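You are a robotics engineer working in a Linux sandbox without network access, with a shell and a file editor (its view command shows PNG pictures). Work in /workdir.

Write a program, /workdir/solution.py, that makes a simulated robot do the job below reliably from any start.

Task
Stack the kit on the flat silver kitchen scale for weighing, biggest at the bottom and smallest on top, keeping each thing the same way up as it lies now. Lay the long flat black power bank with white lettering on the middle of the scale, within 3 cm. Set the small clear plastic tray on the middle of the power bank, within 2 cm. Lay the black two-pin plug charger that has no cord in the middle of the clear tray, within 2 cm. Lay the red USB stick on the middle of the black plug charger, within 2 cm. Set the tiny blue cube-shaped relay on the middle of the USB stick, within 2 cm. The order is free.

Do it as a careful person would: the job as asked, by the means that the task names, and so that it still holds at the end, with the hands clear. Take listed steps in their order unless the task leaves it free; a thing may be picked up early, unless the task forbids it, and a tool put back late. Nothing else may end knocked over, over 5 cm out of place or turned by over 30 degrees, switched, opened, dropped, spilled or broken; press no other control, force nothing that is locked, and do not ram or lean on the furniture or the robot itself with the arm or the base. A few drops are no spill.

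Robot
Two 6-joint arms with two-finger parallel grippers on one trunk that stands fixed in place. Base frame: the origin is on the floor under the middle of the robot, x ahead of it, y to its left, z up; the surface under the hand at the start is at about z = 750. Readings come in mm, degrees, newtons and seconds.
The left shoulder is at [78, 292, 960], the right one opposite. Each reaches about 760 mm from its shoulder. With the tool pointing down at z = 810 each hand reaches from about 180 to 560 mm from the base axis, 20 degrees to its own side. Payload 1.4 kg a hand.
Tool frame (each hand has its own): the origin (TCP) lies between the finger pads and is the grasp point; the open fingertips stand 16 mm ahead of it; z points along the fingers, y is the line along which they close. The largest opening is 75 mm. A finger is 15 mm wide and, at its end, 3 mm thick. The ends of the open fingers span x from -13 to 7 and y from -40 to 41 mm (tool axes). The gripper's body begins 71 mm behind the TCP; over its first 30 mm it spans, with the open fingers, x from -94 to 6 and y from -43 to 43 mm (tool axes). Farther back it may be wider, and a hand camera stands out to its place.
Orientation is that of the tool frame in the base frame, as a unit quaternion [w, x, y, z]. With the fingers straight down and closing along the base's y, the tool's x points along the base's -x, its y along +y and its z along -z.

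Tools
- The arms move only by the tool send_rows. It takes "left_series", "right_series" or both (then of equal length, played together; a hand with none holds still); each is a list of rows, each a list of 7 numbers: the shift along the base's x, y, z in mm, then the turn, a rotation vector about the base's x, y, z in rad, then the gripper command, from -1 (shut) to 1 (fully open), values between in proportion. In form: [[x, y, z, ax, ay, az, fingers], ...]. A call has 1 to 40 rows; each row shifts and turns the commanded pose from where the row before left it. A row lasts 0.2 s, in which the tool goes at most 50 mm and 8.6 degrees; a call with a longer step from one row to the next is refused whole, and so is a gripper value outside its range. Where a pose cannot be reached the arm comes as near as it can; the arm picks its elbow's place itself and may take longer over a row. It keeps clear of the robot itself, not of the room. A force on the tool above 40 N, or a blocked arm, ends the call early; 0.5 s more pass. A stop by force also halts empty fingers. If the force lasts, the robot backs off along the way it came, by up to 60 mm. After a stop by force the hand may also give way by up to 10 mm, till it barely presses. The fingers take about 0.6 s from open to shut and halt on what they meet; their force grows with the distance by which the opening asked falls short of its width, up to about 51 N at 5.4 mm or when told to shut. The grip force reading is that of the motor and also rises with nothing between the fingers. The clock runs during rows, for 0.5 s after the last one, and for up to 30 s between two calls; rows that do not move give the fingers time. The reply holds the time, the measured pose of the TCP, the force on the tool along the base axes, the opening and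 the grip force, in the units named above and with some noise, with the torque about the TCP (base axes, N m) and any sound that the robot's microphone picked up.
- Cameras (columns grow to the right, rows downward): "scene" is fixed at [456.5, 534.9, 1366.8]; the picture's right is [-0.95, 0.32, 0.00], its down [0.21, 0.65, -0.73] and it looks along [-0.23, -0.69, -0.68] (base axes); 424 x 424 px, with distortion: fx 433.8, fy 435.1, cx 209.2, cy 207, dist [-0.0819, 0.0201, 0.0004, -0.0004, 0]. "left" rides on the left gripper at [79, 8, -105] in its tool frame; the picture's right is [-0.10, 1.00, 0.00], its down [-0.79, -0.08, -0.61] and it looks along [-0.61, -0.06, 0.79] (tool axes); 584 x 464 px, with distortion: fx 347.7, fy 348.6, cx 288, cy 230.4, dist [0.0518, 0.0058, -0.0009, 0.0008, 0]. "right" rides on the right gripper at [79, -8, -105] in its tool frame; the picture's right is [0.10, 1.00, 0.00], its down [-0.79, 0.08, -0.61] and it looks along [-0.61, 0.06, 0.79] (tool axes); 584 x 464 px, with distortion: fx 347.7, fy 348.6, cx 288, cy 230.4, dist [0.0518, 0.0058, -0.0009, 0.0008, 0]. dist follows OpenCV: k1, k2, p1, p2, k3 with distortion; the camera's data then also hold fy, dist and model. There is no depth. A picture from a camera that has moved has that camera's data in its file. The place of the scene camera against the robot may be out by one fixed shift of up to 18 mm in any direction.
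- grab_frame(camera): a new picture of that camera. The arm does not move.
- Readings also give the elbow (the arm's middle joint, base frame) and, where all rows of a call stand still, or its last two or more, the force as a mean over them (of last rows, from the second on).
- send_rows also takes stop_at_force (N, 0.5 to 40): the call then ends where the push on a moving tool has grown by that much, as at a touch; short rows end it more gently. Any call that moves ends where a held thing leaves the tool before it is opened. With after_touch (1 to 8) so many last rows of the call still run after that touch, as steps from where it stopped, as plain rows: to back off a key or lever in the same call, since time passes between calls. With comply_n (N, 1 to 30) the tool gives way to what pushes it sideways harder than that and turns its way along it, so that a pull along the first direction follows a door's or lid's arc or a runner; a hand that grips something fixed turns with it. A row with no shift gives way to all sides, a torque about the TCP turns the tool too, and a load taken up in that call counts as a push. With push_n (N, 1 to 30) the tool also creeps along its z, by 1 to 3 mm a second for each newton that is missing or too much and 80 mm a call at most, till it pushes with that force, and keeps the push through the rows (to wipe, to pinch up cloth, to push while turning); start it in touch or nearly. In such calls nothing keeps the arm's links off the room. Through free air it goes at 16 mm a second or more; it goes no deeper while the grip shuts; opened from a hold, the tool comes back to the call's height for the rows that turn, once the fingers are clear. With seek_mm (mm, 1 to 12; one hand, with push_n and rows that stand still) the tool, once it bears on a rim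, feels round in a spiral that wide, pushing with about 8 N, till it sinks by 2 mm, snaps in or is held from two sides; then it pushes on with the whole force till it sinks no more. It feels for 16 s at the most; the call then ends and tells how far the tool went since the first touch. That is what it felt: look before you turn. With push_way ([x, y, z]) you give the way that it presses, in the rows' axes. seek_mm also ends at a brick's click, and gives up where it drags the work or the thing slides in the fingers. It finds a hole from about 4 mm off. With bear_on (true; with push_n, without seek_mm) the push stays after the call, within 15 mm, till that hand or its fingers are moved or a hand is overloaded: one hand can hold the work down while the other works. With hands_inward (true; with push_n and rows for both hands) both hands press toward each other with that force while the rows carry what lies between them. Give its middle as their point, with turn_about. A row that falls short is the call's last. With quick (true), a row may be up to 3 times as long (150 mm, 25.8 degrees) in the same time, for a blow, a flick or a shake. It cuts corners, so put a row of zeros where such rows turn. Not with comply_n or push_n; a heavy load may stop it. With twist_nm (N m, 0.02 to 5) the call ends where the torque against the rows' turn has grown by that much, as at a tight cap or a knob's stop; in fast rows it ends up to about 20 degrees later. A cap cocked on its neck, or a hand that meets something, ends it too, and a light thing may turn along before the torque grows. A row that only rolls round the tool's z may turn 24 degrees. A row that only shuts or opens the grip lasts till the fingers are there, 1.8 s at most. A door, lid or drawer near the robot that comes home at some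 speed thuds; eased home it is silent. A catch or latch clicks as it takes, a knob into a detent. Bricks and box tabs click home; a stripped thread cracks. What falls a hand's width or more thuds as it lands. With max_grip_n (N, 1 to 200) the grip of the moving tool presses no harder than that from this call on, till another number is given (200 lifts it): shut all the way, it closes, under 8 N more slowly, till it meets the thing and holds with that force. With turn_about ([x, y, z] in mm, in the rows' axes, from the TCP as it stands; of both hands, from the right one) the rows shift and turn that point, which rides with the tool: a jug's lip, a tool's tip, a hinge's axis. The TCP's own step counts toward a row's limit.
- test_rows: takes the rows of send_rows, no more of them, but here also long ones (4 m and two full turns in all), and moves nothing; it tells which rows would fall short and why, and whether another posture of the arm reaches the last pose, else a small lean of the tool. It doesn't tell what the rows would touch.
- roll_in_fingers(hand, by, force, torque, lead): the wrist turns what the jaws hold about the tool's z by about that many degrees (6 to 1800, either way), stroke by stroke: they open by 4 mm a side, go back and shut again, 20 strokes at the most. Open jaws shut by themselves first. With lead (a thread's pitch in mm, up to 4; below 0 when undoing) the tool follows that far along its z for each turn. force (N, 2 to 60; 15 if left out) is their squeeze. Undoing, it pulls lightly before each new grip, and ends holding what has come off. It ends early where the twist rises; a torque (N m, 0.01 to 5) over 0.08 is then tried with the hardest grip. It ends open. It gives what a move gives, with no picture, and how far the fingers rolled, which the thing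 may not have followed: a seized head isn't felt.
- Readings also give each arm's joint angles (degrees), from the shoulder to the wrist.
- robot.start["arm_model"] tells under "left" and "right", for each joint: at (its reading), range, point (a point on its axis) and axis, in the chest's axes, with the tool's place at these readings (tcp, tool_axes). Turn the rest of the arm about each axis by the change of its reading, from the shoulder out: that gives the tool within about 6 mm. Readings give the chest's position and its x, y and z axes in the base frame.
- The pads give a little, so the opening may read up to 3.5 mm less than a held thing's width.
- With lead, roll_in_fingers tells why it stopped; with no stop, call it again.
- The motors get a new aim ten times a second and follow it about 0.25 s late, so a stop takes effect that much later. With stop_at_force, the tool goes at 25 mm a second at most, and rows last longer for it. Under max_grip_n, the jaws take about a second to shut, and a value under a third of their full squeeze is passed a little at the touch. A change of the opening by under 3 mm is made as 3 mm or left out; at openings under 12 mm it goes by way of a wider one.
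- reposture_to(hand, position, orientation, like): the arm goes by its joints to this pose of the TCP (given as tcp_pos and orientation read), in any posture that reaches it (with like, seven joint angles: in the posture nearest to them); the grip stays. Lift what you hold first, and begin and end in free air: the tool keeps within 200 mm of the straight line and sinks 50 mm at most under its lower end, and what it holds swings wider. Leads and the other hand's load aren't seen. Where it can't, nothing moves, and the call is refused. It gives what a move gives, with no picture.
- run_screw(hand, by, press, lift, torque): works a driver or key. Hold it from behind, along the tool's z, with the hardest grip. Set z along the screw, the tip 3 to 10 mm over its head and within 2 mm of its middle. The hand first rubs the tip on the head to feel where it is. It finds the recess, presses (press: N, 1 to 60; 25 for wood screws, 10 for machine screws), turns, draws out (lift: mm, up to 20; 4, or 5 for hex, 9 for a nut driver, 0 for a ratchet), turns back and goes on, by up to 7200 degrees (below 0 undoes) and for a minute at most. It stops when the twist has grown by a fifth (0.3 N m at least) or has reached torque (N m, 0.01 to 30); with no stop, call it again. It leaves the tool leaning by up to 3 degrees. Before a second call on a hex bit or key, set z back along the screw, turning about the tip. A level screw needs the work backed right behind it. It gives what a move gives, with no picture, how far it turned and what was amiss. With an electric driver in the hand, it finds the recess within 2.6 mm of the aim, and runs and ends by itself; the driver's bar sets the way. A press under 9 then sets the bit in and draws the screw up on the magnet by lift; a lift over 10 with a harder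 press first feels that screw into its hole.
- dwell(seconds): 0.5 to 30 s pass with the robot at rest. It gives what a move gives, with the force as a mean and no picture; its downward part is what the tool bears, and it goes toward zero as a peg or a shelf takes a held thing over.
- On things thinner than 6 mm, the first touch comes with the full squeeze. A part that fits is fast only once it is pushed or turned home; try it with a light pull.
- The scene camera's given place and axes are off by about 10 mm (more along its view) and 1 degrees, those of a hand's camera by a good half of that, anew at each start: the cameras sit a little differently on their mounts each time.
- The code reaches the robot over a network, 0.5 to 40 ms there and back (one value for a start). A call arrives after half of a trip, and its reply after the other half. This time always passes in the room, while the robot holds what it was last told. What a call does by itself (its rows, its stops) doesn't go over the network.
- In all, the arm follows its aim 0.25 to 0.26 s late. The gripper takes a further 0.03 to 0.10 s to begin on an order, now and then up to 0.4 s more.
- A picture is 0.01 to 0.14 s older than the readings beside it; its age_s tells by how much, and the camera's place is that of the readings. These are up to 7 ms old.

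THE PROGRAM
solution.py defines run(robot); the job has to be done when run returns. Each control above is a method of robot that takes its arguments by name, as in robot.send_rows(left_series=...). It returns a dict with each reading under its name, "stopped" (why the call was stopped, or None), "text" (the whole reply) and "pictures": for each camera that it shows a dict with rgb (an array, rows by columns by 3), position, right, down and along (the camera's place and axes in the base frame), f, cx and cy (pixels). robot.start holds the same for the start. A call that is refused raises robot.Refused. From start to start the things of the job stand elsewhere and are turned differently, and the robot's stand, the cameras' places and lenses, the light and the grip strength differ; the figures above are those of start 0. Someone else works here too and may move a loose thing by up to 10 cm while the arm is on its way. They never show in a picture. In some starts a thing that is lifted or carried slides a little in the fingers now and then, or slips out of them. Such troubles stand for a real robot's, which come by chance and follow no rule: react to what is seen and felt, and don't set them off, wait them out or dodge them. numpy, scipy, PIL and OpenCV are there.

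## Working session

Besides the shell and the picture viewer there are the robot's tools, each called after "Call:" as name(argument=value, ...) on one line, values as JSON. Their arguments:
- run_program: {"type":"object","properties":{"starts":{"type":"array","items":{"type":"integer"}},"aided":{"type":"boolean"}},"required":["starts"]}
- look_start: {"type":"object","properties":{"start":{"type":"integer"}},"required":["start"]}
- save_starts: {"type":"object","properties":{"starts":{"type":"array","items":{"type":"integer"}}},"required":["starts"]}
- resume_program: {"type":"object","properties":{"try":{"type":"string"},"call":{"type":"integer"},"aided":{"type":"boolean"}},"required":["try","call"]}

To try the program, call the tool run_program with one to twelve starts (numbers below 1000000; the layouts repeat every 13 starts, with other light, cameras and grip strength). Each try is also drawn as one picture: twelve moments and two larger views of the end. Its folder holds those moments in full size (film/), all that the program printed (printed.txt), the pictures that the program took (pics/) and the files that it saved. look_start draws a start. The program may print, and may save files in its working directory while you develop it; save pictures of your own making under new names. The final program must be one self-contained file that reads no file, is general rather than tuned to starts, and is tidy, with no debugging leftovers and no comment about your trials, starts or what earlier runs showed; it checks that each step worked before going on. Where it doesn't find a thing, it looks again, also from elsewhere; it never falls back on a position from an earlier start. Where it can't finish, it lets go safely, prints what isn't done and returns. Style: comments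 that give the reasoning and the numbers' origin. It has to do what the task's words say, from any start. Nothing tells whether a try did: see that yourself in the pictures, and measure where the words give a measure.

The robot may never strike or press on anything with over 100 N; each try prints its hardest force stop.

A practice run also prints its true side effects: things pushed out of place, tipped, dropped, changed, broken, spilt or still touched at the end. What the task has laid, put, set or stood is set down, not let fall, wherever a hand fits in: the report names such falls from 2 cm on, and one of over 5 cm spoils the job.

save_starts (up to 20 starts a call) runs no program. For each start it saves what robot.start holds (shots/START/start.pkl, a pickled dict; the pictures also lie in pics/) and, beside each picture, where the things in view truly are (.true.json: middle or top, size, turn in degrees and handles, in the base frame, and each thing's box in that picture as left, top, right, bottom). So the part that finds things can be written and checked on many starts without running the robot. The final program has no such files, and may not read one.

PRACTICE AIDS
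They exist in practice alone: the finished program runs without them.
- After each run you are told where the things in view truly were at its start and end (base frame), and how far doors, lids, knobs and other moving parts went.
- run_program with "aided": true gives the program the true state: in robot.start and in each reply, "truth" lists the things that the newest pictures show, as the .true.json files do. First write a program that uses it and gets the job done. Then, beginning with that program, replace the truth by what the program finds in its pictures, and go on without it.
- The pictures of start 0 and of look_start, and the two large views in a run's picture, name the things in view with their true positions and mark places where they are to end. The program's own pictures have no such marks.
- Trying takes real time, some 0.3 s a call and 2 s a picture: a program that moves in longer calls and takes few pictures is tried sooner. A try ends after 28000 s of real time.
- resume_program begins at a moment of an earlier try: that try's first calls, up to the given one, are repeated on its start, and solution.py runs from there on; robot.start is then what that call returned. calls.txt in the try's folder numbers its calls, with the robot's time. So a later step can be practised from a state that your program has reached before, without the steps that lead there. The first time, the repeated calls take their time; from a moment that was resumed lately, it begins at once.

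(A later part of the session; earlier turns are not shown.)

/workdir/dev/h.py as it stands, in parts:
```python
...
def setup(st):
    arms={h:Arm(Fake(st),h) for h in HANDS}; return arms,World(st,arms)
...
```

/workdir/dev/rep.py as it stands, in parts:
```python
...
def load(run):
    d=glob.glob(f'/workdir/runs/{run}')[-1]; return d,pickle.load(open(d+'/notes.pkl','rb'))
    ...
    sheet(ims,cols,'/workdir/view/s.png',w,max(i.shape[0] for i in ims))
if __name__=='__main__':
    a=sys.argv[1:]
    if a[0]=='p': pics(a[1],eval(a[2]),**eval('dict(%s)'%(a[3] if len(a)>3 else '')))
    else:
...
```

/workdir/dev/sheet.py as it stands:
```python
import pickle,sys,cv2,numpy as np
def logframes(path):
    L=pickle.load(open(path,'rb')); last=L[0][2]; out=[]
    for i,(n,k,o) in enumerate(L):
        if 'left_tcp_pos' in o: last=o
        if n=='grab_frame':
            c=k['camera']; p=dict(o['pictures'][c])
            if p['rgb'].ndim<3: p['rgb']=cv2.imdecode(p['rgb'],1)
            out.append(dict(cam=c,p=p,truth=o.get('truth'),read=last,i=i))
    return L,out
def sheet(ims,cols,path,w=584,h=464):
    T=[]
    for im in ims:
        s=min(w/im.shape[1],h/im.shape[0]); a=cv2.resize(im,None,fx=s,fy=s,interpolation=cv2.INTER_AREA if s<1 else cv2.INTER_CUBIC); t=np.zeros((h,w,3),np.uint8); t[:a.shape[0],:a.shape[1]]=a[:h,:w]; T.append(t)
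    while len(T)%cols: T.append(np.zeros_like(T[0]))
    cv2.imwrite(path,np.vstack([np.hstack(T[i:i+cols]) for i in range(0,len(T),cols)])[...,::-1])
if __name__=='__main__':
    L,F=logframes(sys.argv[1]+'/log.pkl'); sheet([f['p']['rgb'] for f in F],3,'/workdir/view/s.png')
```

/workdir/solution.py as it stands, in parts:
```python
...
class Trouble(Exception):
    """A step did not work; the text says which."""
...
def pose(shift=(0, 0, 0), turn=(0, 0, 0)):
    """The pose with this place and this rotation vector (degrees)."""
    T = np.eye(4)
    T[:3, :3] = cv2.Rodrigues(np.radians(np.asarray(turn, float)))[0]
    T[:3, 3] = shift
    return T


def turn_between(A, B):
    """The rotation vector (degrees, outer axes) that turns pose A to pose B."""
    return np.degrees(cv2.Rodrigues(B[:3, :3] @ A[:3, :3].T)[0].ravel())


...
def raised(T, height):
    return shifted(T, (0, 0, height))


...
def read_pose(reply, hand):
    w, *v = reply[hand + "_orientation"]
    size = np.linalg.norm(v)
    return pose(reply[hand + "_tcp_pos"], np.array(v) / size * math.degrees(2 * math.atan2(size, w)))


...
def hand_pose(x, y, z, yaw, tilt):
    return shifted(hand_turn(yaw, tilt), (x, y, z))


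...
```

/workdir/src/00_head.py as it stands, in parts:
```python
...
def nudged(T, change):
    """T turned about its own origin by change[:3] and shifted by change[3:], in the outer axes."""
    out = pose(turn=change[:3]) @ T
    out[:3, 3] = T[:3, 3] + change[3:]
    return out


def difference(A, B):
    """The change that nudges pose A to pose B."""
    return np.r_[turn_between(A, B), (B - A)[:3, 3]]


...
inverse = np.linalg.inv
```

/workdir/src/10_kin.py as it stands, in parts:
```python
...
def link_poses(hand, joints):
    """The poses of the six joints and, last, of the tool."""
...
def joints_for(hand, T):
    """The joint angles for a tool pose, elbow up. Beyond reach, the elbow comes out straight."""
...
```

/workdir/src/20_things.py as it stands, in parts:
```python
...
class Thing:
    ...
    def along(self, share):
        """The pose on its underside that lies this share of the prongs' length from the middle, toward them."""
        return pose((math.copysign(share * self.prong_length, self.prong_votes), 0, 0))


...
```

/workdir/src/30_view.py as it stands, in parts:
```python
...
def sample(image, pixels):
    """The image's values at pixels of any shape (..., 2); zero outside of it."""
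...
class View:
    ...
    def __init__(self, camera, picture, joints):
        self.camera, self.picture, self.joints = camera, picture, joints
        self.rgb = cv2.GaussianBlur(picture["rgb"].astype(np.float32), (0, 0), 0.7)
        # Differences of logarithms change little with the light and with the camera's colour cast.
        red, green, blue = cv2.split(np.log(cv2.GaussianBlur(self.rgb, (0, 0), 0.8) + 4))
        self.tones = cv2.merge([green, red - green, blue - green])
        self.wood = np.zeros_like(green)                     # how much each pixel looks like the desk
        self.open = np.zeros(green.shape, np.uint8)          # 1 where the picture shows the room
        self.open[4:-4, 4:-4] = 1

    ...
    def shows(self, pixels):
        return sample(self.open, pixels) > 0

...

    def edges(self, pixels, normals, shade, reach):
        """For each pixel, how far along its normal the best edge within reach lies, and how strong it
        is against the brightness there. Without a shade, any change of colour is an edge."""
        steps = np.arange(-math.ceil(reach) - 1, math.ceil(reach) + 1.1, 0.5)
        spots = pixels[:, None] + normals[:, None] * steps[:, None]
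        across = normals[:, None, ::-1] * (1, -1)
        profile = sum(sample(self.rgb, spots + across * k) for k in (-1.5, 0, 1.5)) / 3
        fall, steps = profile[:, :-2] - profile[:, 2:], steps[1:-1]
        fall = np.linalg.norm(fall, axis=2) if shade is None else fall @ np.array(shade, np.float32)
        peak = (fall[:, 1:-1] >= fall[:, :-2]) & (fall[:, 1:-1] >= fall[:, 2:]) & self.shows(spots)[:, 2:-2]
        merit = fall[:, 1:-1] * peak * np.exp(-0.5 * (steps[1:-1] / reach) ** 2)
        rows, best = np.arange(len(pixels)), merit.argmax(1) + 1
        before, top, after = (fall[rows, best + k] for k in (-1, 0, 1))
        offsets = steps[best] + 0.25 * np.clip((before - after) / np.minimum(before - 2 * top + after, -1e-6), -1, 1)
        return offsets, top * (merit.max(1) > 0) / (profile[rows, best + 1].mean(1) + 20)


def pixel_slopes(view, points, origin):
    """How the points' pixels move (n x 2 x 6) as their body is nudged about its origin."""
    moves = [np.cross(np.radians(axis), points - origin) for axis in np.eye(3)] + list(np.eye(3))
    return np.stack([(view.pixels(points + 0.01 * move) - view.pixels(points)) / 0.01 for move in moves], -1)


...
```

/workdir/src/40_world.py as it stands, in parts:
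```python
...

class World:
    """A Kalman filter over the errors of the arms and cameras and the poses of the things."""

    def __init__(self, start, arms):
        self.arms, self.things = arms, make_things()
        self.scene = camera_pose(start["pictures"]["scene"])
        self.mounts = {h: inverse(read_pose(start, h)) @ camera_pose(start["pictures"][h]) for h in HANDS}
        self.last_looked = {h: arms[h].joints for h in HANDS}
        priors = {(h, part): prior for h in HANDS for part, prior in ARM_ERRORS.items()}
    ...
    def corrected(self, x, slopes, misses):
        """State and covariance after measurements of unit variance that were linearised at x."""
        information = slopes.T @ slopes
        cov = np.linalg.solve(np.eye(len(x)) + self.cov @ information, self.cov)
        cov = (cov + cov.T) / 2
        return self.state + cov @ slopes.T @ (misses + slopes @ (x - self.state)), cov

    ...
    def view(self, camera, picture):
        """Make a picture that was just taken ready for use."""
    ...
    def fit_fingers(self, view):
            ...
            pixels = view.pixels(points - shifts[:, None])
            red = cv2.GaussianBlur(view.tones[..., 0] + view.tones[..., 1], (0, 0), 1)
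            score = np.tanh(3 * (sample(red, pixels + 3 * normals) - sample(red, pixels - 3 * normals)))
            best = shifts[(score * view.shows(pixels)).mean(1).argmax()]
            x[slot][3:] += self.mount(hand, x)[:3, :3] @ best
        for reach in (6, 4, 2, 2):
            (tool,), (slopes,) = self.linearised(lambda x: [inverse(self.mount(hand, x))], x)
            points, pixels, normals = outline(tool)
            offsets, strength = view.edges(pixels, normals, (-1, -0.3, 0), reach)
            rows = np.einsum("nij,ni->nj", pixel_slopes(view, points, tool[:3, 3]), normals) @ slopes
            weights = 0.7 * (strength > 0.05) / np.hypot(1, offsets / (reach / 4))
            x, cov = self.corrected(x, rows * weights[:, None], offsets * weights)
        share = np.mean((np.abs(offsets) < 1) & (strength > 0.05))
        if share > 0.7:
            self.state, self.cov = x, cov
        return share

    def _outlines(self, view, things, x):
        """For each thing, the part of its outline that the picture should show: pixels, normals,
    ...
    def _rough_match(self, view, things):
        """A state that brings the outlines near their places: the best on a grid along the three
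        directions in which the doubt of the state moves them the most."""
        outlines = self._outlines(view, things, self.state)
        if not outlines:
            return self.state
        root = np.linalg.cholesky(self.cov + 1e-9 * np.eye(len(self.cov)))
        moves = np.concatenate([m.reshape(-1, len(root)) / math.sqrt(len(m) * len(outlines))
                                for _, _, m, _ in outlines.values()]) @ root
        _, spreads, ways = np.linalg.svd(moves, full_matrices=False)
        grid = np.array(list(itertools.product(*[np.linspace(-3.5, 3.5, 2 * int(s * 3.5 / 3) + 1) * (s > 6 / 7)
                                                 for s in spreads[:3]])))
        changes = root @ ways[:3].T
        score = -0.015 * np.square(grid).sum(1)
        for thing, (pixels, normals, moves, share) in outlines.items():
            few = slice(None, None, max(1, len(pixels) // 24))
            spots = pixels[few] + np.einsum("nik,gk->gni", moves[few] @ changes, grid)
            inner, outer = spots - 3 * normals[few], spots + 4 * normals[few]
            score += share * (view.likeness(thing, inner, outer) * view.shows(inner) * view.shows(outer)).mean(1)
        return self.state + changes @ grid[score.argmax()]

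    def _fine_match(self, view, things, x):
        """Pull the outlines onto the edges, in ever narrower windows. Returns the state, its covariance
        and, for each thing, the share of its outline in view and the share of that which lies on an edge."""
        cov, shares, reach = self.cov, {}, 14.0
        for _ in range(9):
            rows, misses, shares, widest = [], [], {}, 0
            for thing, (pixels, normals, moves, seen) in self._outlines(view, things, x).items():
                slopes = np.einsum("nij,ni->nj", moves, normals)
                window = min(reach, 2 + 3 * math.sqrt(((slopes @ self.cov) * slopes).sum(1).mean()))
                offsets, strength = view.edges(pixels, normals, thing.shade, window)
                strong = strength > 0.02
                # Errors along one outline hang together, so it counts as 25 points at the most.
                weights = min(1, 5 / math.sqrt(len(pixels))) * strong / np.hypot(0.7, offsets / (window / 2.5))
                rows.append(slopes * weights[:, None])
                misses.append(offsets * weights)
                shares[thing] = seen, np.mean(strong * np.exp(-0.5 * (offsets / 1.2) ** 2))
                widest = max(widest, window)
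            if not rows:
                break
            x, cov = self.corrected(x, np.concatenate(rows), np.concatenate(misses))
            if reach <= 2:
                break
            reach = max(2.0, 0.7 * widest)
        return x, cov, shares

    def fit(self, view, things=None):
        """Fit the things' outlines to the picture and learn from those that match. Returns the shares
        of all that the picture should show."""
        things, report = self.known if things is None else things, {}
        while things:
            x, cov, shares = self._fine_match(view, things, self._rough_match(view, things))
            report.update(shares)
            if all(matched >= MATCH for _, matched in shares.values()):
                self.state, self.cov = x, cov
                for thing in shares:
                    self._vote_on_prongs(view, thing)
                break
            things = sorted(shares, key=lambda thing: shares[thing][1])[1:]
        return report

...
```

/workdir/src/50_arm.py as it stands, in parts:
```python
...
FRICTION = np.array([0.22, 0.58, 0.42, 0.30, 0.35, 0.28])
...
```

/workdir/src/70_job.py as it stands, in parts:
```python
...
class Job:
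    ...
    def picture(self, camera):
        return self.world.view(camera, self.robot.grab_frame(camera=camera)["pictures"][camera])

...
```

```bash
cd /workdir && export OMP_NUM_THREADS=1 && cat > /tmp/q.py <<'E'
exec(open('/workdir/dev/h.py').read())
from scipy.optimize import least_squares
from scipy.spatial.transform import Rotation as Ro
FK=lambda q: link_poses('right',q)[-1]
def model(p,b,c):
    l=c-p[:6]-b; F=p[6:12]; return b+p[12:18]*np.clip(l,-F,F)+(l-np.clip(l,-F,F))*p[18:24]
rd=lambda v,r: np.round(v/r)*r
for name,rp,rr,rq,when in (('none',1e-9,1e-9,0,0),('p',.1,1e-9,0,0),('p.1deg',.1,np.radians(.1),0,0),('p.01deg',.1,np.radians(.01),0,0),('q3',.1,1e-9,1e-3,0),('q4',.1,1e-9,1e-4,0),('q3call',.1,1e-9,1e-3,1),('q4call',.1,1e-9,1e-4,1)):
  res=[]
  for s in (1,9):
    D=pickle.load(open(f'/workdir/runs/008_start{s}/probe.pkl','rb'))
    for P in (-120,-400):
            d=[x for x in D if x[0]==P]
            T=FK(d[0][3]); cs=[]
            for x in d:
                ps=[FK(q) for q in np.linspace(x[3],x[4],x[1]+1)]
                for i,(A,B) in enumerate(zip(ps,ps[1:])):
                    e=difference(A,B); T=nudged(T,np.r_[np.degrees(rd(np.radians(e[:3]),rr)),rd(e[3:],rp)])
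                    if rq and (not when or i==x[1]-1): T[:3,:3]=Ro.from_quat(rd(Ro.from_matrix(T[:3,:3]).as_quat(),rq)).as_matrix()
                cs.append(joints_for('right',T))
            c=np.array(cs); b,a=(np.array([x[i] for x in d]) for i in (5,6))
            r=least_squares(lambda p:(model(p,b,c)-a).ravel(),np.r_[np.mean(c-a,0),FRICTION,[.2]*6,[1]*6])
            res.append(r.fun.reshape(-1,6))
  print(name,np.concatenate(res).std(0).round(3).tolist())
  if name=='p':
    for r in res: print('  autocorr',[np.corrcoef(r[1:,j],r[:-1,j])[0,1].round(2) for j in range(6)], 'by group',[r[i*28:i*28+28,2].mean().round(2) for i in range(4)])
E
python /tmp/q.py
```

```text
none [0.096, 0.135, 0.236, 0.183, 0.101, 0.121]
p [0.081, 0.134, 0.211, 0.171, 0.1, 0.111]
  autocorr [np.float64(0.02), np.float64(-0.04), np.float64(0.13), np.float64(0.09), np.float64(-0.06), np.float64(0.14)] by group [np.float64(0.06), np.float64(-0.06), np.float64(0.03), np.float64(-0.02)]
  autocorr [np.float64(0.03), np.float64(0.11), np.float64(0.22), np.float64(0.02), np.float64(0.1), np.float64(0.11)] by group [np.float64(-0.04), np.float64(-0.02), np.float64(-0.0), np.float64(0.05)]
  autocorr [np.float64(0.07), np.float64(-0.15), np.float64(-0.02), np.float64(-0.07), np.float64(0.01), np.float64(-0.06)] by group [np.float64(0.06), np.float64(0.01), np.float64(-0.02), np.float64(0.02)]
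  autocorr [np.float64(-0.0), np.float64(-0.05), np.float64(0.09), np.float64(0.1), np.float64(-0.09), np.float64(-0.15)] by group [np.float64(-0.01), np.float64(0.02), np.float64(0.01), np.float64(0.0)]
p.1deg [0.127, 0.213, 0.35, 0.289, 0.178, 0.176]
p.01deg [0.08, 0.132, 0.211, 0.172, 0.098, 0.103]
q3 [0.113, 0.212, 0.336, 0.289, 0.189, 0.179]
q4 [0.081, 0.136, 0.213, 0.177, 0.098, 0.106]
q3call [0.083, 0.158, 0.249, 0.214, 0.112, 0.133]
q4call [0.082, 0.135, 0.211, 0.172, 0.1, 0.112]
```

```bash
cd /workdir && export OMP_NUM_THREADS=1 && cat > src/50_arm.py <<'E'
# ---------------------------------------------------------------- moving an arm

FULL_OPEN = 75.0
# How far friction leaves each joint behind its command, degrees (measured).
FRICTION = np.array([0.18, 0.66, 0.34, 0.22, 0.30, 0.27])
# In a pose's error, one degree weighs as much as 0.8 mm.
ERROR_WEIGHTS = np.array([0.8, 0.8, 0.8, 1, 1, 1])


class Arm:
    """Drives one arm by its read joint angles and makes up for the friction in them."""

    def __init__(self, robot, hand):
        self.robot, self.hand = robot, hand
        self.reply = robot.start
        self.opening = FULL_OPEN
        self.command = read_pose(self.reply, hand)
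        self.droop = np.zeros(6)    # what each joint needs on top of its friction, learnt on the way

    @property
    def joints(self):
        return joints_for(self.hand, read_pose(self.reply, self.hand))

    @property
    def width(self):
        return self.reply[self.hand + "_grip_width"]

    def _send(self, commands, still, **options):
        """Send joint commands as rows, then some rows at rest."""
        grip, rows = 2 * self.opening / FULL_OPEN - 1, []
        for joints in commands:
            # The robot keeps a tenth of a mm of each shift; rounding here keeps that from adding up.
            step = difference(self.command, link_poses(self.hand, joints)[-1])
            step = np.r_[step[:3].round(2), step[3:].round(1)]
            self.command = nudged(self.command, step)
            rows.append([*step[3:], *np.radians(step[:3]), grip])
        rows = np.array(rows + [[0] * 6 + [grip]] * still, float).tolist()
        for first in range(0, len(rows), 40):
            self.reply = self.robot.send_rows(**{self.hand + "_series": rows[first:first + 40]}, **options)
            why = self.reply["stopped"] or ("out of reach" in self.reply["text"] and "out of reach")
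            if why:
                self.command = read_pose(self.reply, self.hand)
                raise Trouble(f"the {self.hand} arm stopped: {why}")

    def _lead_through(self, wanted):
        """Command each joint ahead of where it is wanted, by its friction on the side to which it goes."""
        commands, way = [], np.zeros(6)
        for before, joints in zip(wanted, wanted[1:]):
            way = np.clip(way + (joints - before) / 0.15, -1, 1)
            commands.append(joints + self.droop + FRICTION * way)
        self._send(commands, 1)
        # The limit keeps a blocked arm from pressing with more than some 10 N.
        self.droop = np.clip(self.droop + 0.5 * (wanted[-1] - self.joints), -1, 1)

    def follow(self, path, speed):
        """Go through these joint angles, easing in and out, at no more than speed mm a row."""
        path = np.array([self.joints, *path])
        poses = [link_poses(self.hand, q)[-1] for q in path]
        # One degree of turn counts as 5 mm, so that 35 mm a row stay under the 8.6 degrees allowed.
        legs = [max(np.linalg.norm((B - A)[:3, 3]), 5 * np.linalg.norm(turn_between(A, B)), 1e-3)
                for A, B in zip(poses, poses[1:])]
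        along = np.r_[0, np.cumsum(legs)]
        count = max(2, math.ceil(along[-1] / speed) + 2)
        pace = np.minimum(np.minimum(np.arange(count) + 1, count - np.arange(count)) / 3, 1)
        stations = np.r_[0, np.cumsum(pace)] / pace.sum() * along[-1]
        self._lead_through(np.array([np.interp(stations, along, path[:, j]) for j in range(6)]).T)

    def settle(self, goal, tolerance, tries=8):
        """Inch the joints toward the goal till the tool is within the tolerance. Returns the error that is left."""
        wanted = link_poses(self.hand, goal)[-1]
        slopes = np.array([difference(wanted, link_poses(self.hand, goal + step)[-1]) * ERROR_WEIGHTS
                           for step in np.eye(6)]).T
        for left in range(tries, -1, -1):
            miss = difference(read_pose(self.reply, self.hand), wanted) * ERROR_WEIGHTS
            if np.linalg.norm(miss) < tolerance or not left:
                return np.linalg.norm(miss)
            # Damping leaves out the joint moves that cancel each other; each one adds its own scatter.
            step = slopes.T @ np.linalg.solve(slopes @ slopes.T + np.eye(6), miss)
            self._lead_through(np.linspace(self.joints, self.joints + 0.8 * step, 3))

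    def set_opening(self, opening, force=200):
        self.opening = float(np.clip(opening, 0, FULL_OPEN))
        self._send([], 3, max_grip_n=force)
E
python - <<'E'
import re
s=open('/workdir/src/20_things.py').read()
s=s.replace("pose((math.copysign(share * self.prong_length, self.prong_votes), 0, 0))","pose((share * math.copysign(self.prong_length, self.prong_votes), 0, 0))")
open('/workdir/src/20_things.py','w').write(s)
E
cat > dev/probe_settle.py <<'E'
import pickle
def run(robot):
    rng=np.random.default_rng(int(robot.start['left_tcp_pos'][0]*10)); out=[]; hand='right'; arm=Arm(robot,hand)
    def err(T): return difference(T,read_pose(arm.reply,hand))
    for i in range(14):
        P=(rng.uniform(330,470),rng.uniform(-420,0),930,rng.uniform(-60,60),rng.uniform(0,10)); T=hand_pose(*P)
        arm.follow(np.linspace(arm.joints,joints_for(hand,T),10)[1:],30); e=[err(T)]
        for dz in (45,65):
            G=raised(T,-dz); S=read_pose(arm.reply,hand)
            arm.follow([joints_for(hand,nudged(S,difference(S,G)*p)) for p in (.25,.5,.75,1)],9); e.append(err(G))
            for k in range(5): arm.settle(joints_for(hand,G),0,1); e.append(err(G))
        out.append((e,arm.droop.copy()))
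    pickle.dump(out,open('probe.pkl','wb'))
E
cat src/[0-9]*.py dev/probe_settle.py > solution.py
```

```text
(no output)
```

Call:
run_program(starts=[1,9], aided=true)

```text
start 1: the program ran to its end; ended at 252 s after 182 calls; force stops 0; side effects: none; picture: runs/009_start1/film.png
truly, at the start (base frame, mm): power bank middle [380.0, 60.0, 758.0], turned -90.0 degrees; kitchen scale middle [380.0, -120.0, 759.0], turned -90.0 degrees; small clear tray middle [440.0, 200.0, 762.0], turned -90.0 degrees; plug charger middle [320.0, 180.0, 762.0], turned -90.0 degrees; usb stick middle [300.0, 290.0, 754.0], turned -90.0 degrees; relay middle [410.0, 310.0, 758.0], turned -90.0 degrees; kitchen scale tare button middle [294.0, -175.0, 769.0], slid to -0.0 (shut 0.0, open 2.0); wide clear box lid middle [375.0, 581.0, 928.0], turned -89.0 degrees; keypad double zero key middle [544.0, 352.0, 770.0], slid to -0.0 (shut 0.0, open 3.0); keypad dot key middle [544.0, 371.0, 770.0], slid to -0.0 (shut 0.0, open 3.0); keypad zero key middle [544.0, 400.0, 770.0], slid to -0.0 (shut 0.0, open 3.0); keypad ok key middle [563.0, 353.0, 770.0], slid to -0.0 (shut 0.0, open 3.0); wide clear box middle [375.0, 581.0, 850.0], turned -89.0 degrees; keypad three key middle [563.0, 372.0, 770.0], slid to -0.0 (shut 0.0, open 3.0); keypad two key middle [563.0, 391.0, 770.0], slid to -0.0 (shut 0.0, open 3.0); pliers middle [550.0, 225.0, 758.0], turned -76.0 degrees
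truly, at the end (base frame, mm): power bank middle [380.0, 60.0, 758.0], turned -90.0 degrees; kitchen scale middle [380.0, -120.0, 759.0], turned -90.0 degrees; small clear tray middle [440.0, 200.0, 762.0], turned -90.0 degrees; plug charger middle [320.0, 180.0, 762.0], turned -90.0 degrees; usb stick middle [300.0, 290.0, 754.0], turned -90.0 degrees; relay middle [410.0, 310.0, 758.0], turned -90.0 degrees; steel dish middle [582.0, -320.0, 766.0], turned -90.0 degrees; circuit board middle [555.0, -445.0, 762.0], turned -86.0 degrees; charger switch middle [610.0, -222.0, 774.0], turned to -0.0 degrees (shut 0.0, open 40.0); cell charger middle [575.0, -185.0, 764.0], turned -95.0 degrees; circuit board middle [665.0, -425.0, 762.0], turned -103.0 degrees; wide clear box lid middle [375.0, 581.0, 928.0], turned -89.0 degrees; kitchen scale tare button middle [294.0, -175.0, 769.0], slid to -0.0 (shut 0.0, open 2.0); flux brush middle [705.0, -348.0, 756.0], turned -162.0 degrees; keypad double zero key middle [544.0, 352.0, 770.0], slid to -0.0 (shut 0.0, open 3.0); keypad dot key middle [544.0, 371.0, 770.0], slid to -0.0 (shut 0.0, open 3.0)
truly, parts that move: kitchen scale tare button slides from 0 (shut) to 2 (open) mm: -0 at the start, -0 to -0 on the way, -0 at the end; keypad double zero key slides from 0 (shut) to 3 (open) mm: -0 at the start, -0 to -0 on the way, -0 at the end; keypad dot key slides from 0 (shut) to 3 (open) mm: -0 at the start, -0 to -0 on the way, -0 at the end; keypad zero key slides from 0 (shut) to 3 (open) mm: -0 at the start, -0 to -0 on the way, -0 at the end; keypad ok key slides from 0 (shut) to 3 (open) mm: -0 at the start, -0 to -0 on the way, -0 at the end; keypad three key slides from 0 (shut) to 3 (open) mm: -0 at the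 start, -0 to -0 on the way, -0 at the end; keypad two key slides from 0 (shut) to 3 (open) mm: -0 at the start, -0 to -0 on the way, -0 at the end; charger switch turns from 0 (shut) to 40 (open) degrees: -0 at the start, -0 to -0 on the way, -0 at the end

start 9: the program ran to its end; ended at 254 s after 182 calls; force stops 0; side effects: none; picture: runs/009_start9/film.png
truly, at the start (base frame, mm): power bank middle [430.0, -40.0, 758.0], turned -90.0 degrees; kitchen scale middle [430.0, -220.0, 759.0], turned -90.0 degrees; small clear tray middle [490.0, 100.0, 762.0], turned -90.0 degrees; plug charger middle [370.0, 80.0, 762.0], turned -90.0 degrees; usb stick middle [350.0, 190.0, 754.0], turned -90.0 degrees; relay middle [460.0, 210.0, 758.0], turned -90.0 degrees; kitchen scale tare button middle [344.0, -275.0, 769.0], slid to -0.0 (shut 0.0, open 2.0); wide clear box lid middle [425.0, 481.0, 928.0], turned -89.0 degrees; wide clear box middle [425.0, 481.0, 850.0], turned -89.0 degrees; keypad double zero key middle [594.0, 252.0, 770.0], slid to -0.0 (shut 0.0, open 3.0); keypad dot key middle [594.0, 271.0, 770.0], slid to -0.0 (shut 0.0, open 3.0); keypad zero key middle [594.0, 300.0, 770.0], slid to -0.0 (shut 0.0, open 3.0); forward arrow key middle [593.0, 333.0, 770.0], slid to -0.0 (shut 0.0, open 3.0); keypad ok key middle [613.0, 253.0, 770.0], slid to -0.0 (shut 0.0, open 3.0); down arrow key middle [593.0, 352.0, 770.0], slid to -0.0 (shut 0.0, open 3.0); keypad three key middle [613.0, 272.0, 770.0], slid to -0.0 (shut 0.0, open 3.0)
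truly, at the end (base frame, mm): power bank middle [430.0, -40.0, 758.0], turned -90.0 degrees; kitchen scale middle [430.0, -220.0, 759.0], turned -90.0 degrees; small clear tray middle [490.0, 100.0, 762.0], turned -90.0 degrees; plug charger middle [370.0, 80.0, 762.0], turned -90.0 degrees; usb stick middle [350.0, 190.0, 754.0], turned -90.0 degrees; relay middle [460.0, 210.0, 758.0], turned -90.0 degrees; kitchen scale tare button middle [344.0, -275.0, 769.0], slid to -0.0 (shut 0.0, open 2.0); cell charger middle [625.0, -285.0, 764.0], turned -95.0 degrees; steel dish middle [632.0, -420.0, 766.0], turned -90.0 degrees; wide clear box lid middle [425.0, 481.0, 928.0], turned -89.0 degrees; charger switch middle [660.0, -322.0, 774.0], turned to -0.0 degrees (shut 0.0, open 40.0); test button middle [627.0, -189.0, 769.0], slid to -0.0 (shut 0.0, open 3.0); cell tester middle [632.0, -168.0, 764.0], turned -81.0 degrees; wide clear box middle [425.0, 481.0, 850.0], turned -89.0 degrees; keypad double zero key middle [594.0, 252.0, 770.0], slid to -0.0 (shut 0.0, open 3.0); keypad dot key middle [594.0, 271.0, 770.0], slid to -0.0 (shut 0.0, open 3.0)
truly, parts that move: kitchen scale tare button slides from 0 (shut) to 2 (open) mm: -0 at the start, -0 to -0 on the way, -0 at the end; keypad double zero key slides from 0 (shut) to 3 (open) mm: -0 at the start, -0 to -0 on the way, -0 at the end; keypad dot key slides from 0 (shut) to 3 (open) mm: -0 at the start, -0 to -0 on the way, -0 at the end; keypad zero key slides from 0 (shut) to 3 (open) mm: -0 at the start, -0 to -0 on the way, -0 at the end; forward arrow key slides from 0 (shut) to 3 (open) mm: -0 at the start, -0 to -0 on the way, -0 at the end; keypad ok key slides from 0 (shut) to 3 (open) mm: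 -0 at the start, -0 to -0 on the way, -0 at the end; down arrow key slides from 0 (shut) to 3 (open) mm: -0 at the start, -0 to -0 on the way, -0 at the end; keypad three key slides from 0 (shut) to 3 (open) mm: -0 at the start, -0 to -0 on the way, -0 at the end
```

```bash
cd /workdir && cat > /tmp/q2.py <<'E'
import pickle,glob,numpy as np
np.set_printoptions(precision=2,suppress=True,linewidth=200)
D=sum([pickle.load(open(f,'rb')) for f in sorted(glob.glob('/workdir/runs/*/probe.pkl'))[-2:]],[])
E=np.array([d[0] for d in D])
for k in range(E.shape[1]): n=np.linalg.norm(E[:,k]*[.8,.8,.8,1,1,1],axis=1); print(k,'rms',np.sqrt((E[:,k]**2).mean(0)),'meanz %.2f'%E[:,k,5].mean(),'med %.2f max %.2f'%(np.median(n),n.max()))
print(np.array([d[1] for d in D])[::3])
E
python /tmp/q2.py
```

```text
0 rms [0.16 0.25 0.2  0.87 0.84 1.15] meanz 0.06 med 1.57 max 3.15
1 rms [0.12 0.2  0.15 0.9  0.65 1.06] meanz 0.00 med 1.38 max 2.68
2 rms [0.13 0.19 0.13 0.7  0.49 0.87] meanz 0.14 med 1.00 max 2.88
3 rms [0.1  0.2  0.1  0.85 0.47 0.68] meanz -0.03 med 0.93 max 3.47
4 rms [0.09 0.18 0.11 0.65 0.28 0.53] meanz -0.00 med 0.72 max 1.62
5 rms [0.1  0.21 0.09 0.44 0.39 0.49] meanz 0.01 med 0.71 max 1.47
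6 rms [0.1  0.2  0.1  0.42 0.33 0.39] meanz 0.01 med 0.66 max 1.55
7 rms [0.11 0.18 0.14 0.67 0.53 0.89] meanz -0.02 med 1.06 max 2.18
8 rms [0.11 0.2  0.13 0.63 0.39 0.65] meanz 0.16 med 0.77 max 1.95
9 rms [0.1  0.19 0.12 0.47 0.34 0.49] meanz -0.09 med 0.72 max 1.80
10 rms [0.12 0.18 0.12 0.47 0.32 0.54] meanz -0.12 med 0.61 max 1.89
11 rms [0.14 0.21 0.1  0.67 0.32 0.6 ] meanz 0.01 med 0.58 max 2.43
12 rms [0.12 0.19 0.1  0.52 0.3  0.38] meanz -0.01 med 0.57 max 1.52
[[-0.05  0.03  0.03 -0.08 -0.03 -0.11]
 [-0.06  0.14 -0.26  0.09 -0.07 -0.  ]
 [-0.09  0.06  0.12 -0.16 -0.13  0.13]
 [-0.04 -0.15  0.38 -0.34 -0.19 -0.23]
 [-0.02 -0.1  -0.05 -0.06  0.01  0.04]
 [-0.18 -0.16  0.15 -0.21 -0.22  0.01]
 [ 0.01 -0.17  0.2  -0.05  0.1  -0.04]
 [-0.17 -0.24 -0.01  0.   -0.03 -0.05]
 [-0.13 -0.16 -0.19  0.19  0.   -0.25]
 [ 0.    0.07 -0.07  0.05 -0.11  0.09]]
```

```bash
cd /workdir && export OMP_NUM_THREADS=1 && python dev/rep.py p 007_start26 "[32,67,79,90,115,124]" "cols=3,w=584,crop=(120,0,460,330)"; python - <<'E'
import pickle
L=pickle.load(open('/workdir/runs/007_start26/log.pkl','rb'))
o=L[139][2]; print(o['text'][:200]); print({k:v for k,v in o.items() if k.startswith('right')}); print(L[137][2]['right_grip_width'],L[137][2]['right_finger_force'])
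import numpy as np
print(np.cumsum(np.array(L[139][1]['right_series'])[:,:3],0).round(0).tolist())
E
```

```text
time: 218.6
left_tcp_pos: [220.2, 363.5, 1030.6]
left_orientation: [0.109, -0.004, 0.994, -0.004]
left_force: [-0.9, 0.1, 0.6]
left_wrist_torque: [0.01, 0.0, -0.02]
left_grip_width: 74.5
left_finger_f
{'right_tcp_pos': [398.7, -127.6, 827.2], 'right_orientation': [0.014, -0.553, 0.833, 0.0], 'right_force': [2.2, 0.9, -0.9], 'right_wrist_torque': [-0.03, 0.03, -0.04], 'right_grip_width': 22.0, 'right_finger_force': 0.1, 'right_joint angles': [30.8, 36.7, 0.0, 91.3, 50.4, 89.8, -36.3], 'right_elbow': [213.0, -209.0, 1172.1], "right joints allow a turn about the tool's z of": [160.0, -80.0]}
49.7 14.2
[[-0.0, -0.0, 7.0], [4.0, -13.0, 5.0], [9.0, -28.0, 11.0], [11.0, -42.0, 22.0], [15.0, -56.0, 27.0], [23.0, -71.0, 27.0], [28.0, -86.0, 27.0], [33.0, -102.0, 27.0], [38.0, -118.0, 27.0], [44.0, -133.0, 27.0], [49.0, -149.0, 27.0], [54.0, -165.0, 27.0], [55.0, -176.0, 29.0], [57.0, -181.0, 32.0], [57.0, -181.0, 32.0]]
```

View /workdir/view/s.png

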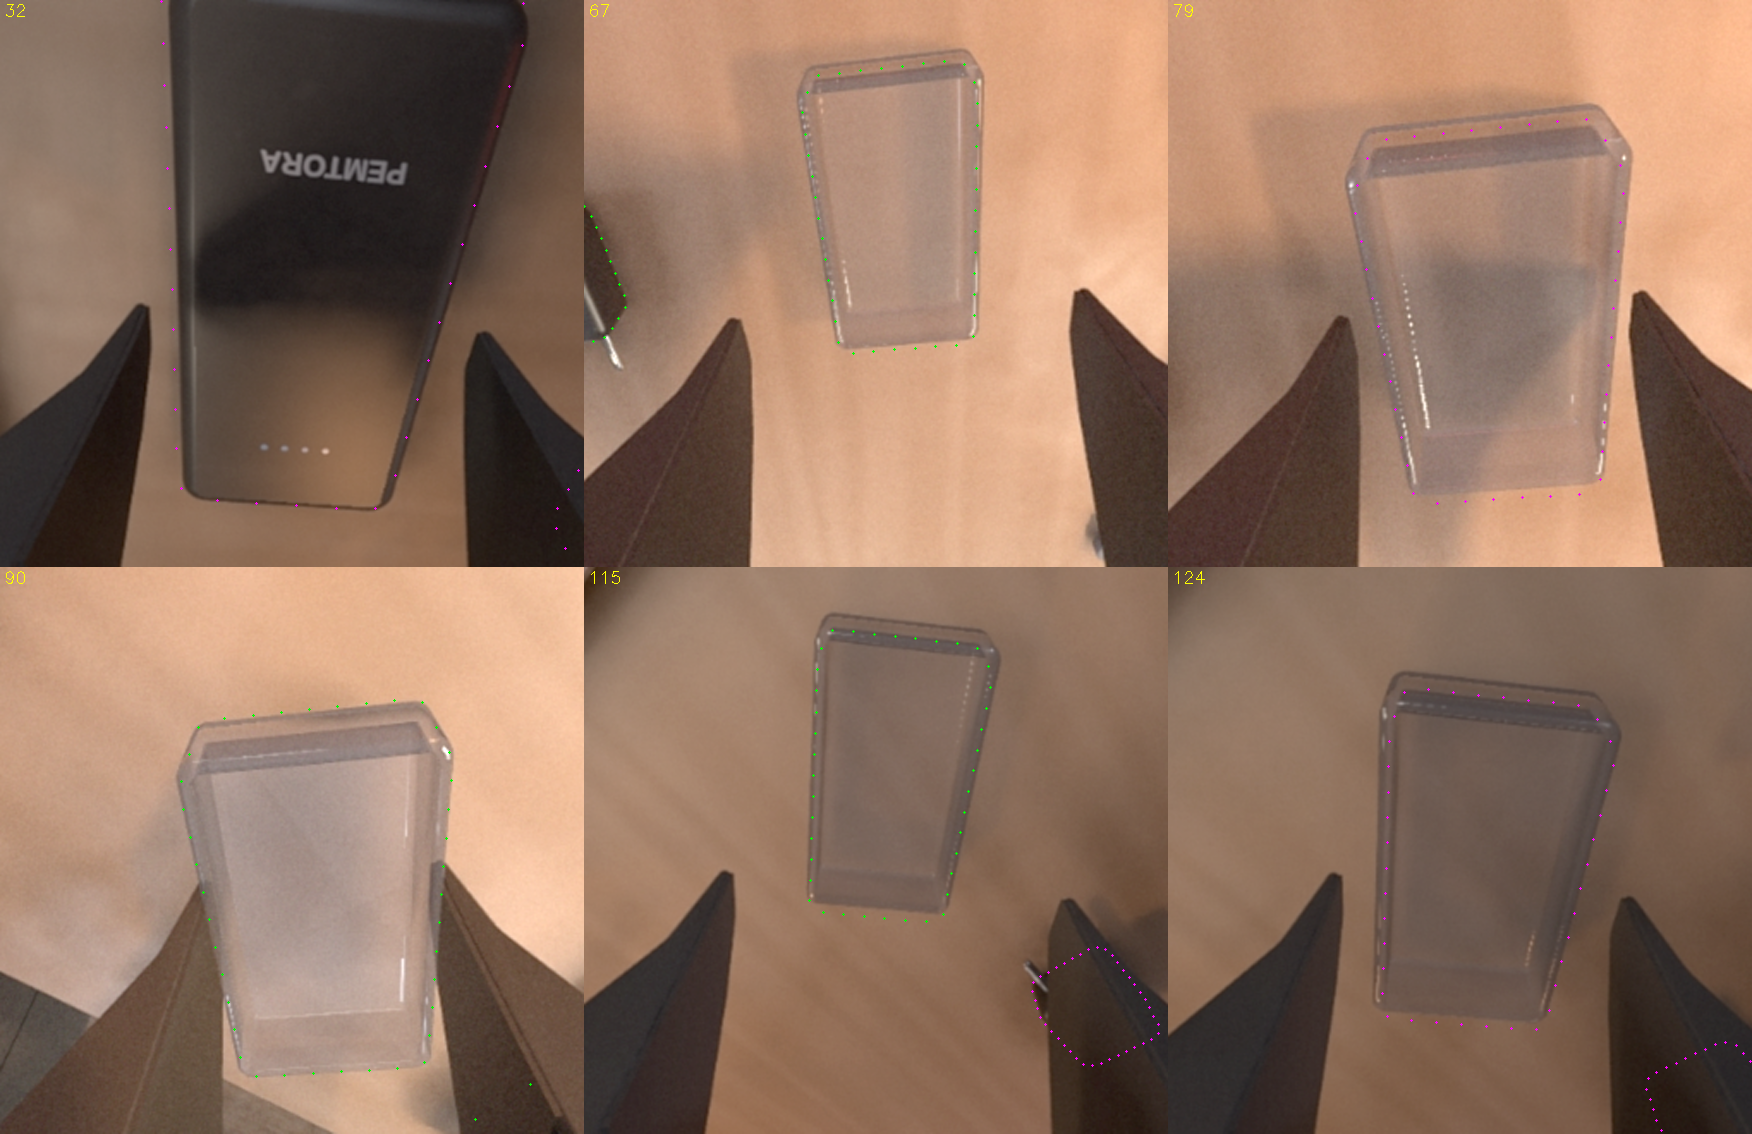

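```bash
cd /workdir && export OMP_NUM_THREADS=1 && cp -r src /tmp/src_v1 && python - <<'E'
s=open('/workdir/src/30_view.py').read()
a=s.index('    def edges(self'); b=s.index('def pixel_slopes')
s=s[:a]+'''    def edge_profiles(self, pixels, normals, shade, reach):
        """Half-pixel steps along each normal, and at each how clearly (0 to 1) an edge runs there and
        where exactly. An edge counts most where it drops in the given shade, but gloss can turn it round."""
        steps = np.arange(-math.ceil(reach) - 1, math.ceil(reach) + 1.1, 0.5)
        spots = pixels[:, None] + normals[:, None] * steps[:, None]
        across = normals[:, None, ::-1] * (1, -1)
        profile = sum(sample(self.rgb, spots + across * k) for k in (-2, -0.7, 0.7, 2)) / 4
        fall = profile[:, :-2] - profile[:, 2:]
        size = np.linalg.norm(fall, axis=2)
        fall = 0.6 * size if shade is None else np.maximum(fall @ np.array(shade, np.float32), 0.3 * size)
        before, top, after = fall[:, :-2], fall[:, 1:-1], fall[:, 2:]
        faint = np.hypot(0.02 * (profile[:, 2:-2].mean(2) + 20), self.grain)
        clear = (top >= before) & (top > after) & self.shows(spots[:, 2:-2])
        places = steps[2:-2] + 0.25 * np.clip((before - after) / np.minimum(before - 2 * top + after, -1e-6), -1, 1)
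        return steps[2:-2], clear * top ** 3 / (top ** 3 + faint ** 3), places

    def edges(self, pixels, normals, shade, reach):
        """For each pixel, how far along its normal the best edge within reach lies, and how clear it is."""
        steps, clearness, places = self.edge_profiles(pixels, normals, shade, reach)
        best = np.arange(len(pixels)), (clearness * np.exp(-0.5 * (steps / reach) ** 2)).argmax(1)
        return places[best], clearness[best]


'''+s[b:]
s=s.replace('''        self.wood = np.zeros_like(green) ''','''        self.grain = 2.5 * np.median(np.abs(self.rgb - cv2.GaussianBlur(self.rgb, (0, 0), 1.2)))
        self.wood = np.zeros_like(green) ''')
open('/workdir/src/30_view.py','w').write(s)
s=open('/workdir/src/40_world.py').read()
a=s.index('    def _fine_match'); b=s.index('    def fit(self')
s=s[:a]+'''    def _edge_match(self, view, things, x):
        """Draw many states from the doubt, pull the outlines of each onto the nearest edges and keep the
        best. A single pull would often end on a wrong edge, of which clear and glossy things have many."""
        outlines = self._outlines(view, things, x)
        if not outlines:
            return x
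        root = np.linalg.cholesky(self.cov + 1e-9 * np.eye(len(x)))
        slopes = np.concatenate([np.einsum("nij,ni->nj", moves, normals) for _, normals, moves, _ in outlines.values()]) @ root
        weights = np.concatenate([np.full(len(pixels), point_weight(pixels)) for pixels, *_ in outlines.values()])
        ways = np.linalg.svd(slopes * weights[:, None], full_matrices=False)[2][:14]
        slopes, start = slopes @ ways.T, ways @ np.linalg.solve(root, x - self.state)
        reach = min(4 + 3 * np.linalg.norm(slopes, axis=1).max(), 45)
        profiles = [view.edge_profiles(pixels, normals, thing.shade, reach) for thing, (pixels, normals, *_) in outlines.items()]
        steps, clearness = profiles[0][0], np.concatenate([profile[1] for profile in profiles])

        def at(table, states):
            index = np.clip(np.rint(2 * ((states - start) @ slopes.T - steps[0])), 0, len(steps) - 1)
            return table[np.arange(len(table)), index.astype(int)]

        draws = np.random.default_rng(0).normal(size=(600, len(start))) * np.linspace(0, 1.3, 600)[:, None]
        states = draws + start * (np.arange(600) % 2)[:, None]
        for blur, keep in ((3, 150), (1.8, 50), (1, 1)):
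            kernel = np.exp(-0.5 * ((steps[:, None] - steps) / blur) ** 2)
            nearness = clearness @ kernel + 0.15
            pull = clearness @ (kernel * (steps[:, None] - steps)) / nearness
            gain = weights ** 2 / blur ** 2
            inverse_stiffness = inverse(slopes.T * gain @ slopes + np.eye(len(start)))
            for _ in range(4):
                states = states + (at(pull, states) * gain @ slopes - states) @ inverse_stiffness
            scores = np.log(np.minimum(at(nearness, states), 1.15)) @ weights ** 2 - np.square(states).sum(1)
            states = states[np.argsort(-scores)[:keep]]
        return x + root @ ways.T @ (states[0] - start)

    def _fine_match(self, view, things, x):
        """Bring the outlines onto the edges. Returns the state, its covariance and, for each thing, the
        share of its outline in view and the share of that which lies on an edge."""
        x, cov, shares = self._edge_match(view, things, x), self.cov, {}
        for reach in (3, 2, 2):
            rows, misses, shares = [], [], {}
            for thing, (pixels, normals, moves, seen) in self._outlines(view, things, x).items():
                offsets, clearness = view.edges(pixels, normals, thing.shade, reach)
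                weights = point_weight(pixels) * clearness / np.hypot(0.7, offsets / (reach / 2.5))
                rows.append(np.einsum("nij,ni->nj", moves, normals) * weights[:, None])
                misses.append(offsets * weights)
                shares[thing] = seen, np.mean(clearness * np.exp(-0.5 * (offsets / 1.2) ** 2))
            if rows:
                x, cov = self.corrected(x, np.concatenate(rows), np.concatenate(misses))
        return x, cov, shares

'''+s[b:]
s=s.replace('''class World:''','''def point_weight(pixels):
    """Errors along one outline hang together, so it counts as 25 points at the most."""
    return min(1, 5 / math.sqrt(len(pixels)))


class World:''')
s=s.replace('''outlines = self._outlines(view, things, self.state)
        if not outlines:
            return self.state''','''outlines = self._outlines(view, [thing for thing in things if thing.parent is None], self.state)
        if not outlines:
            return self.state''')
s=s.replace("strength > 0.05","clearness > 0.8").replace("offsets, strength = view.edges(pixels, normals, (-1, -0.3, 0), reach)","offsets, clearness = view.edges(pixels, normals, (-1, -0.3, 0), reach)")
open('/workdir/src/40_world.py','w').write(s)
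E
cat > dev/refit.py <<'E'
exec(open('/workdir/dev/rep.py').read().split("if __name__")[0])
def restore(W,snap):
    W.state=snap['state'].copy(); c=snap['cov'].astype(float); w,v=np.linalg.eigh((c+c.T)/2); W.cov=(v*np.maximum(w,1e-7))@v.T; by={t.name:t for t in W.things}
    for t,(p,a,vt) in zip(W.things,snap['things']): t.parent=by.get(p,p); t.anchor=a; t.prong_votes=vt
class Rep:
    def __init__(s,run):
        s.d,s.N=load(run); s.L,F=logframes(s.d+'/log.pkl'); s.F={f['i']:f for f in F}; s.arms,s.W=setup(s.L[0][2])
    def at(s,c,which='before'):
        n=[n for n in s.N if n['kind']=='fit' and n['call']==c][0]
        o=[o for k,_,o in s.L[:c] if k in('send_rows','start')][-1]
        for a in s.arms.values(): a.reply=o
        restore(s.W,n[which]); f=s.F[c]; v=s.W.view(f['cam'],f['p']); restore(s.W,n[which]); return n,v
    def calls(s): return sorted({n['call'] for n in s.N if n['kind']=='fit'})
def overlay(W,v,rep,crop=None,w=584,label=''):
    rgb=v.picture['rgb']; im=(255*np.clip(rgb/np.percentile(rgb,99),0,1)**.7).astype(np.uint8); x0,y0,x1,y1=crop or (0,0,*rgb.shape[1::-1]); s=w/(x1-x0)
    im=cv2.resize(im[y0:y1,x0:x1],None,fx=s,fy=s,interpolation=cv2.INTER_CUBIC)
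    for t,(px,*_) in W._outlines(v,W.known,W.state).items():
        for u in px[::max(1,len(px)//40)]: cv2.circle(im,(int((u[0]+.5-x0)*s),int((u[1]+.5-y0)*s)),1,(0,255,0) if rep.get(t,(0,0))[1]>=.5 else (255,0,255),-1)
    cv2.putText(im,label,(4,16),0,.55,(255,255,0),1); return im
if __name__=='__main__':
    a=sys.argv[1:]; ims=[]; show=eval(a[1]) if len(a)>1 else []; kw=eval('dict(%s)'%(a[2] if len(a)>2 else '')); cols=kw.pop('cols',3)
    for run in a[0].split(','):
        R=Rep(run); line=run+' '
        for c in show or R.calls():
            n,v=R.at(c); t=time.time(); rep=R.W.fit(v)
            line+='[%d '%c+' '.join('%s%d>%d'%(t.name[:2],100*n['report'].get(t.name,(0,0))[1],100*m) for t,(s,m) in rep.items() if s>.3)+'] '
            if show: ims.append(overlay(R.W,v,rep,label=str(c),**kw))
        print(line,'g%.2f t%.1f'%(v.grain,time.time()-t))
    if ims: sheet(ims,cols,'/workdir/view/s.png',ims[0].shape[1],max(i.shape[0] for i in ims))
E
python dev/refit.py 007_start21,007_start25,007_start26
```

```text
007_start21 [5 po95>87 cl78>77 pl94>89 US96>97 re98>99] [7 ki89>88 po97>96 cl68>67 pl87>89 US95>92 re93>92] [9 cl78>78 re91>91] [11 cl72>73 US96>95 re90>98] [14 ki90>83 po83>89 cl69>58 pl90>88 re98>98] [16 po93>92 cl71>79 pl92>87 US84>79 re98>97] [18 ki87>84] [20 ki84>81 po98>98] [23 po88>73 cl33>46 pl62>72] [32 po60>85 cl19>64] [39 po81>85] [48 po84>94] [50 po80>60] [54 po83>89] [62 ki94>93 po94>93] [65 cl86>73 pl93>91] [71 cl0>2 pl92>89]  g0.91 t0.5
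007_start25 [7 po99>98 cl27>70 pl98>97 US95>94 re99>98] [9 po98>98 cl54>55 pl98>98 US96>95 re93>93] [11 re98>98] [13 re55>70] [16 po97>98 cl63>56 pl94>96 US98>94 re97>96] [18 cl69>73 pl77>73 US96>95 re98>98] [20 ki82>81 po98>97] [22 ki92>95 po95>95 cl63>70 pl90>91] [25 po98>98] [29 po96>97] [31 po95>96] [40 po96>97] [42 po98>98] [44 po98>98] [52 ki97>96 po93>93] [54 cl60>62 US98>97 re93>92] [61 cl61>56 US97>96] [64 cl64>59] [73 cl64>66 US97>96] [76 ki96>95 po88>86 cl44>74] [83 ki97>97 po90>90 cl61>62] [92 ki96>96 po97>95 cl71>73] [94 pl95>95 US95>94] [98 pl98>97 US96>94] [101 pl98>98 US94>92] [106 pl99>99 US92>91] [108 ki83>82 po88>85 cl56>65 pl99>98] [114 ki86>85 po79>67 cl79>79 pl98>97]  g0.72 t0.4
007_start26 [6 po97>95 cl87>77 pl87>83 US93>94 re98>99] [8 ki89>89 po97>98 cl55>64 pl84>87 re95>93] [10 cl67>74 US97>96 re92>92] [12 cl78>71 pl98>95 US92>91 re96>95] [15 ki77>83 po89>94 pl80>81 US75>71 re98>97] [17 po90>90 cl70>77 pl97>96 US84>83 re95>95] [19 ki92>92 po99>99] [21 ki75>78 po97>96] [24 po93>72 cl33>49] [32 po49>79] [36 po99>98] [45 po99>99] [47 po99>99] [50 po97>96] [64 ki93>95 po96>91] [67 cl56>58 pl90>89] [76 cl77>43 pl50>85] [79 cl42>32 pl89>82] [88 cl82>76 pl92>84] [90 cl78>69] [98 cl77>73] [112 cl88>73] [115 cl63>70] [124 cl43>59] [132 cl65>68] [138 cl62>81]  g0.59 t0.3
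```

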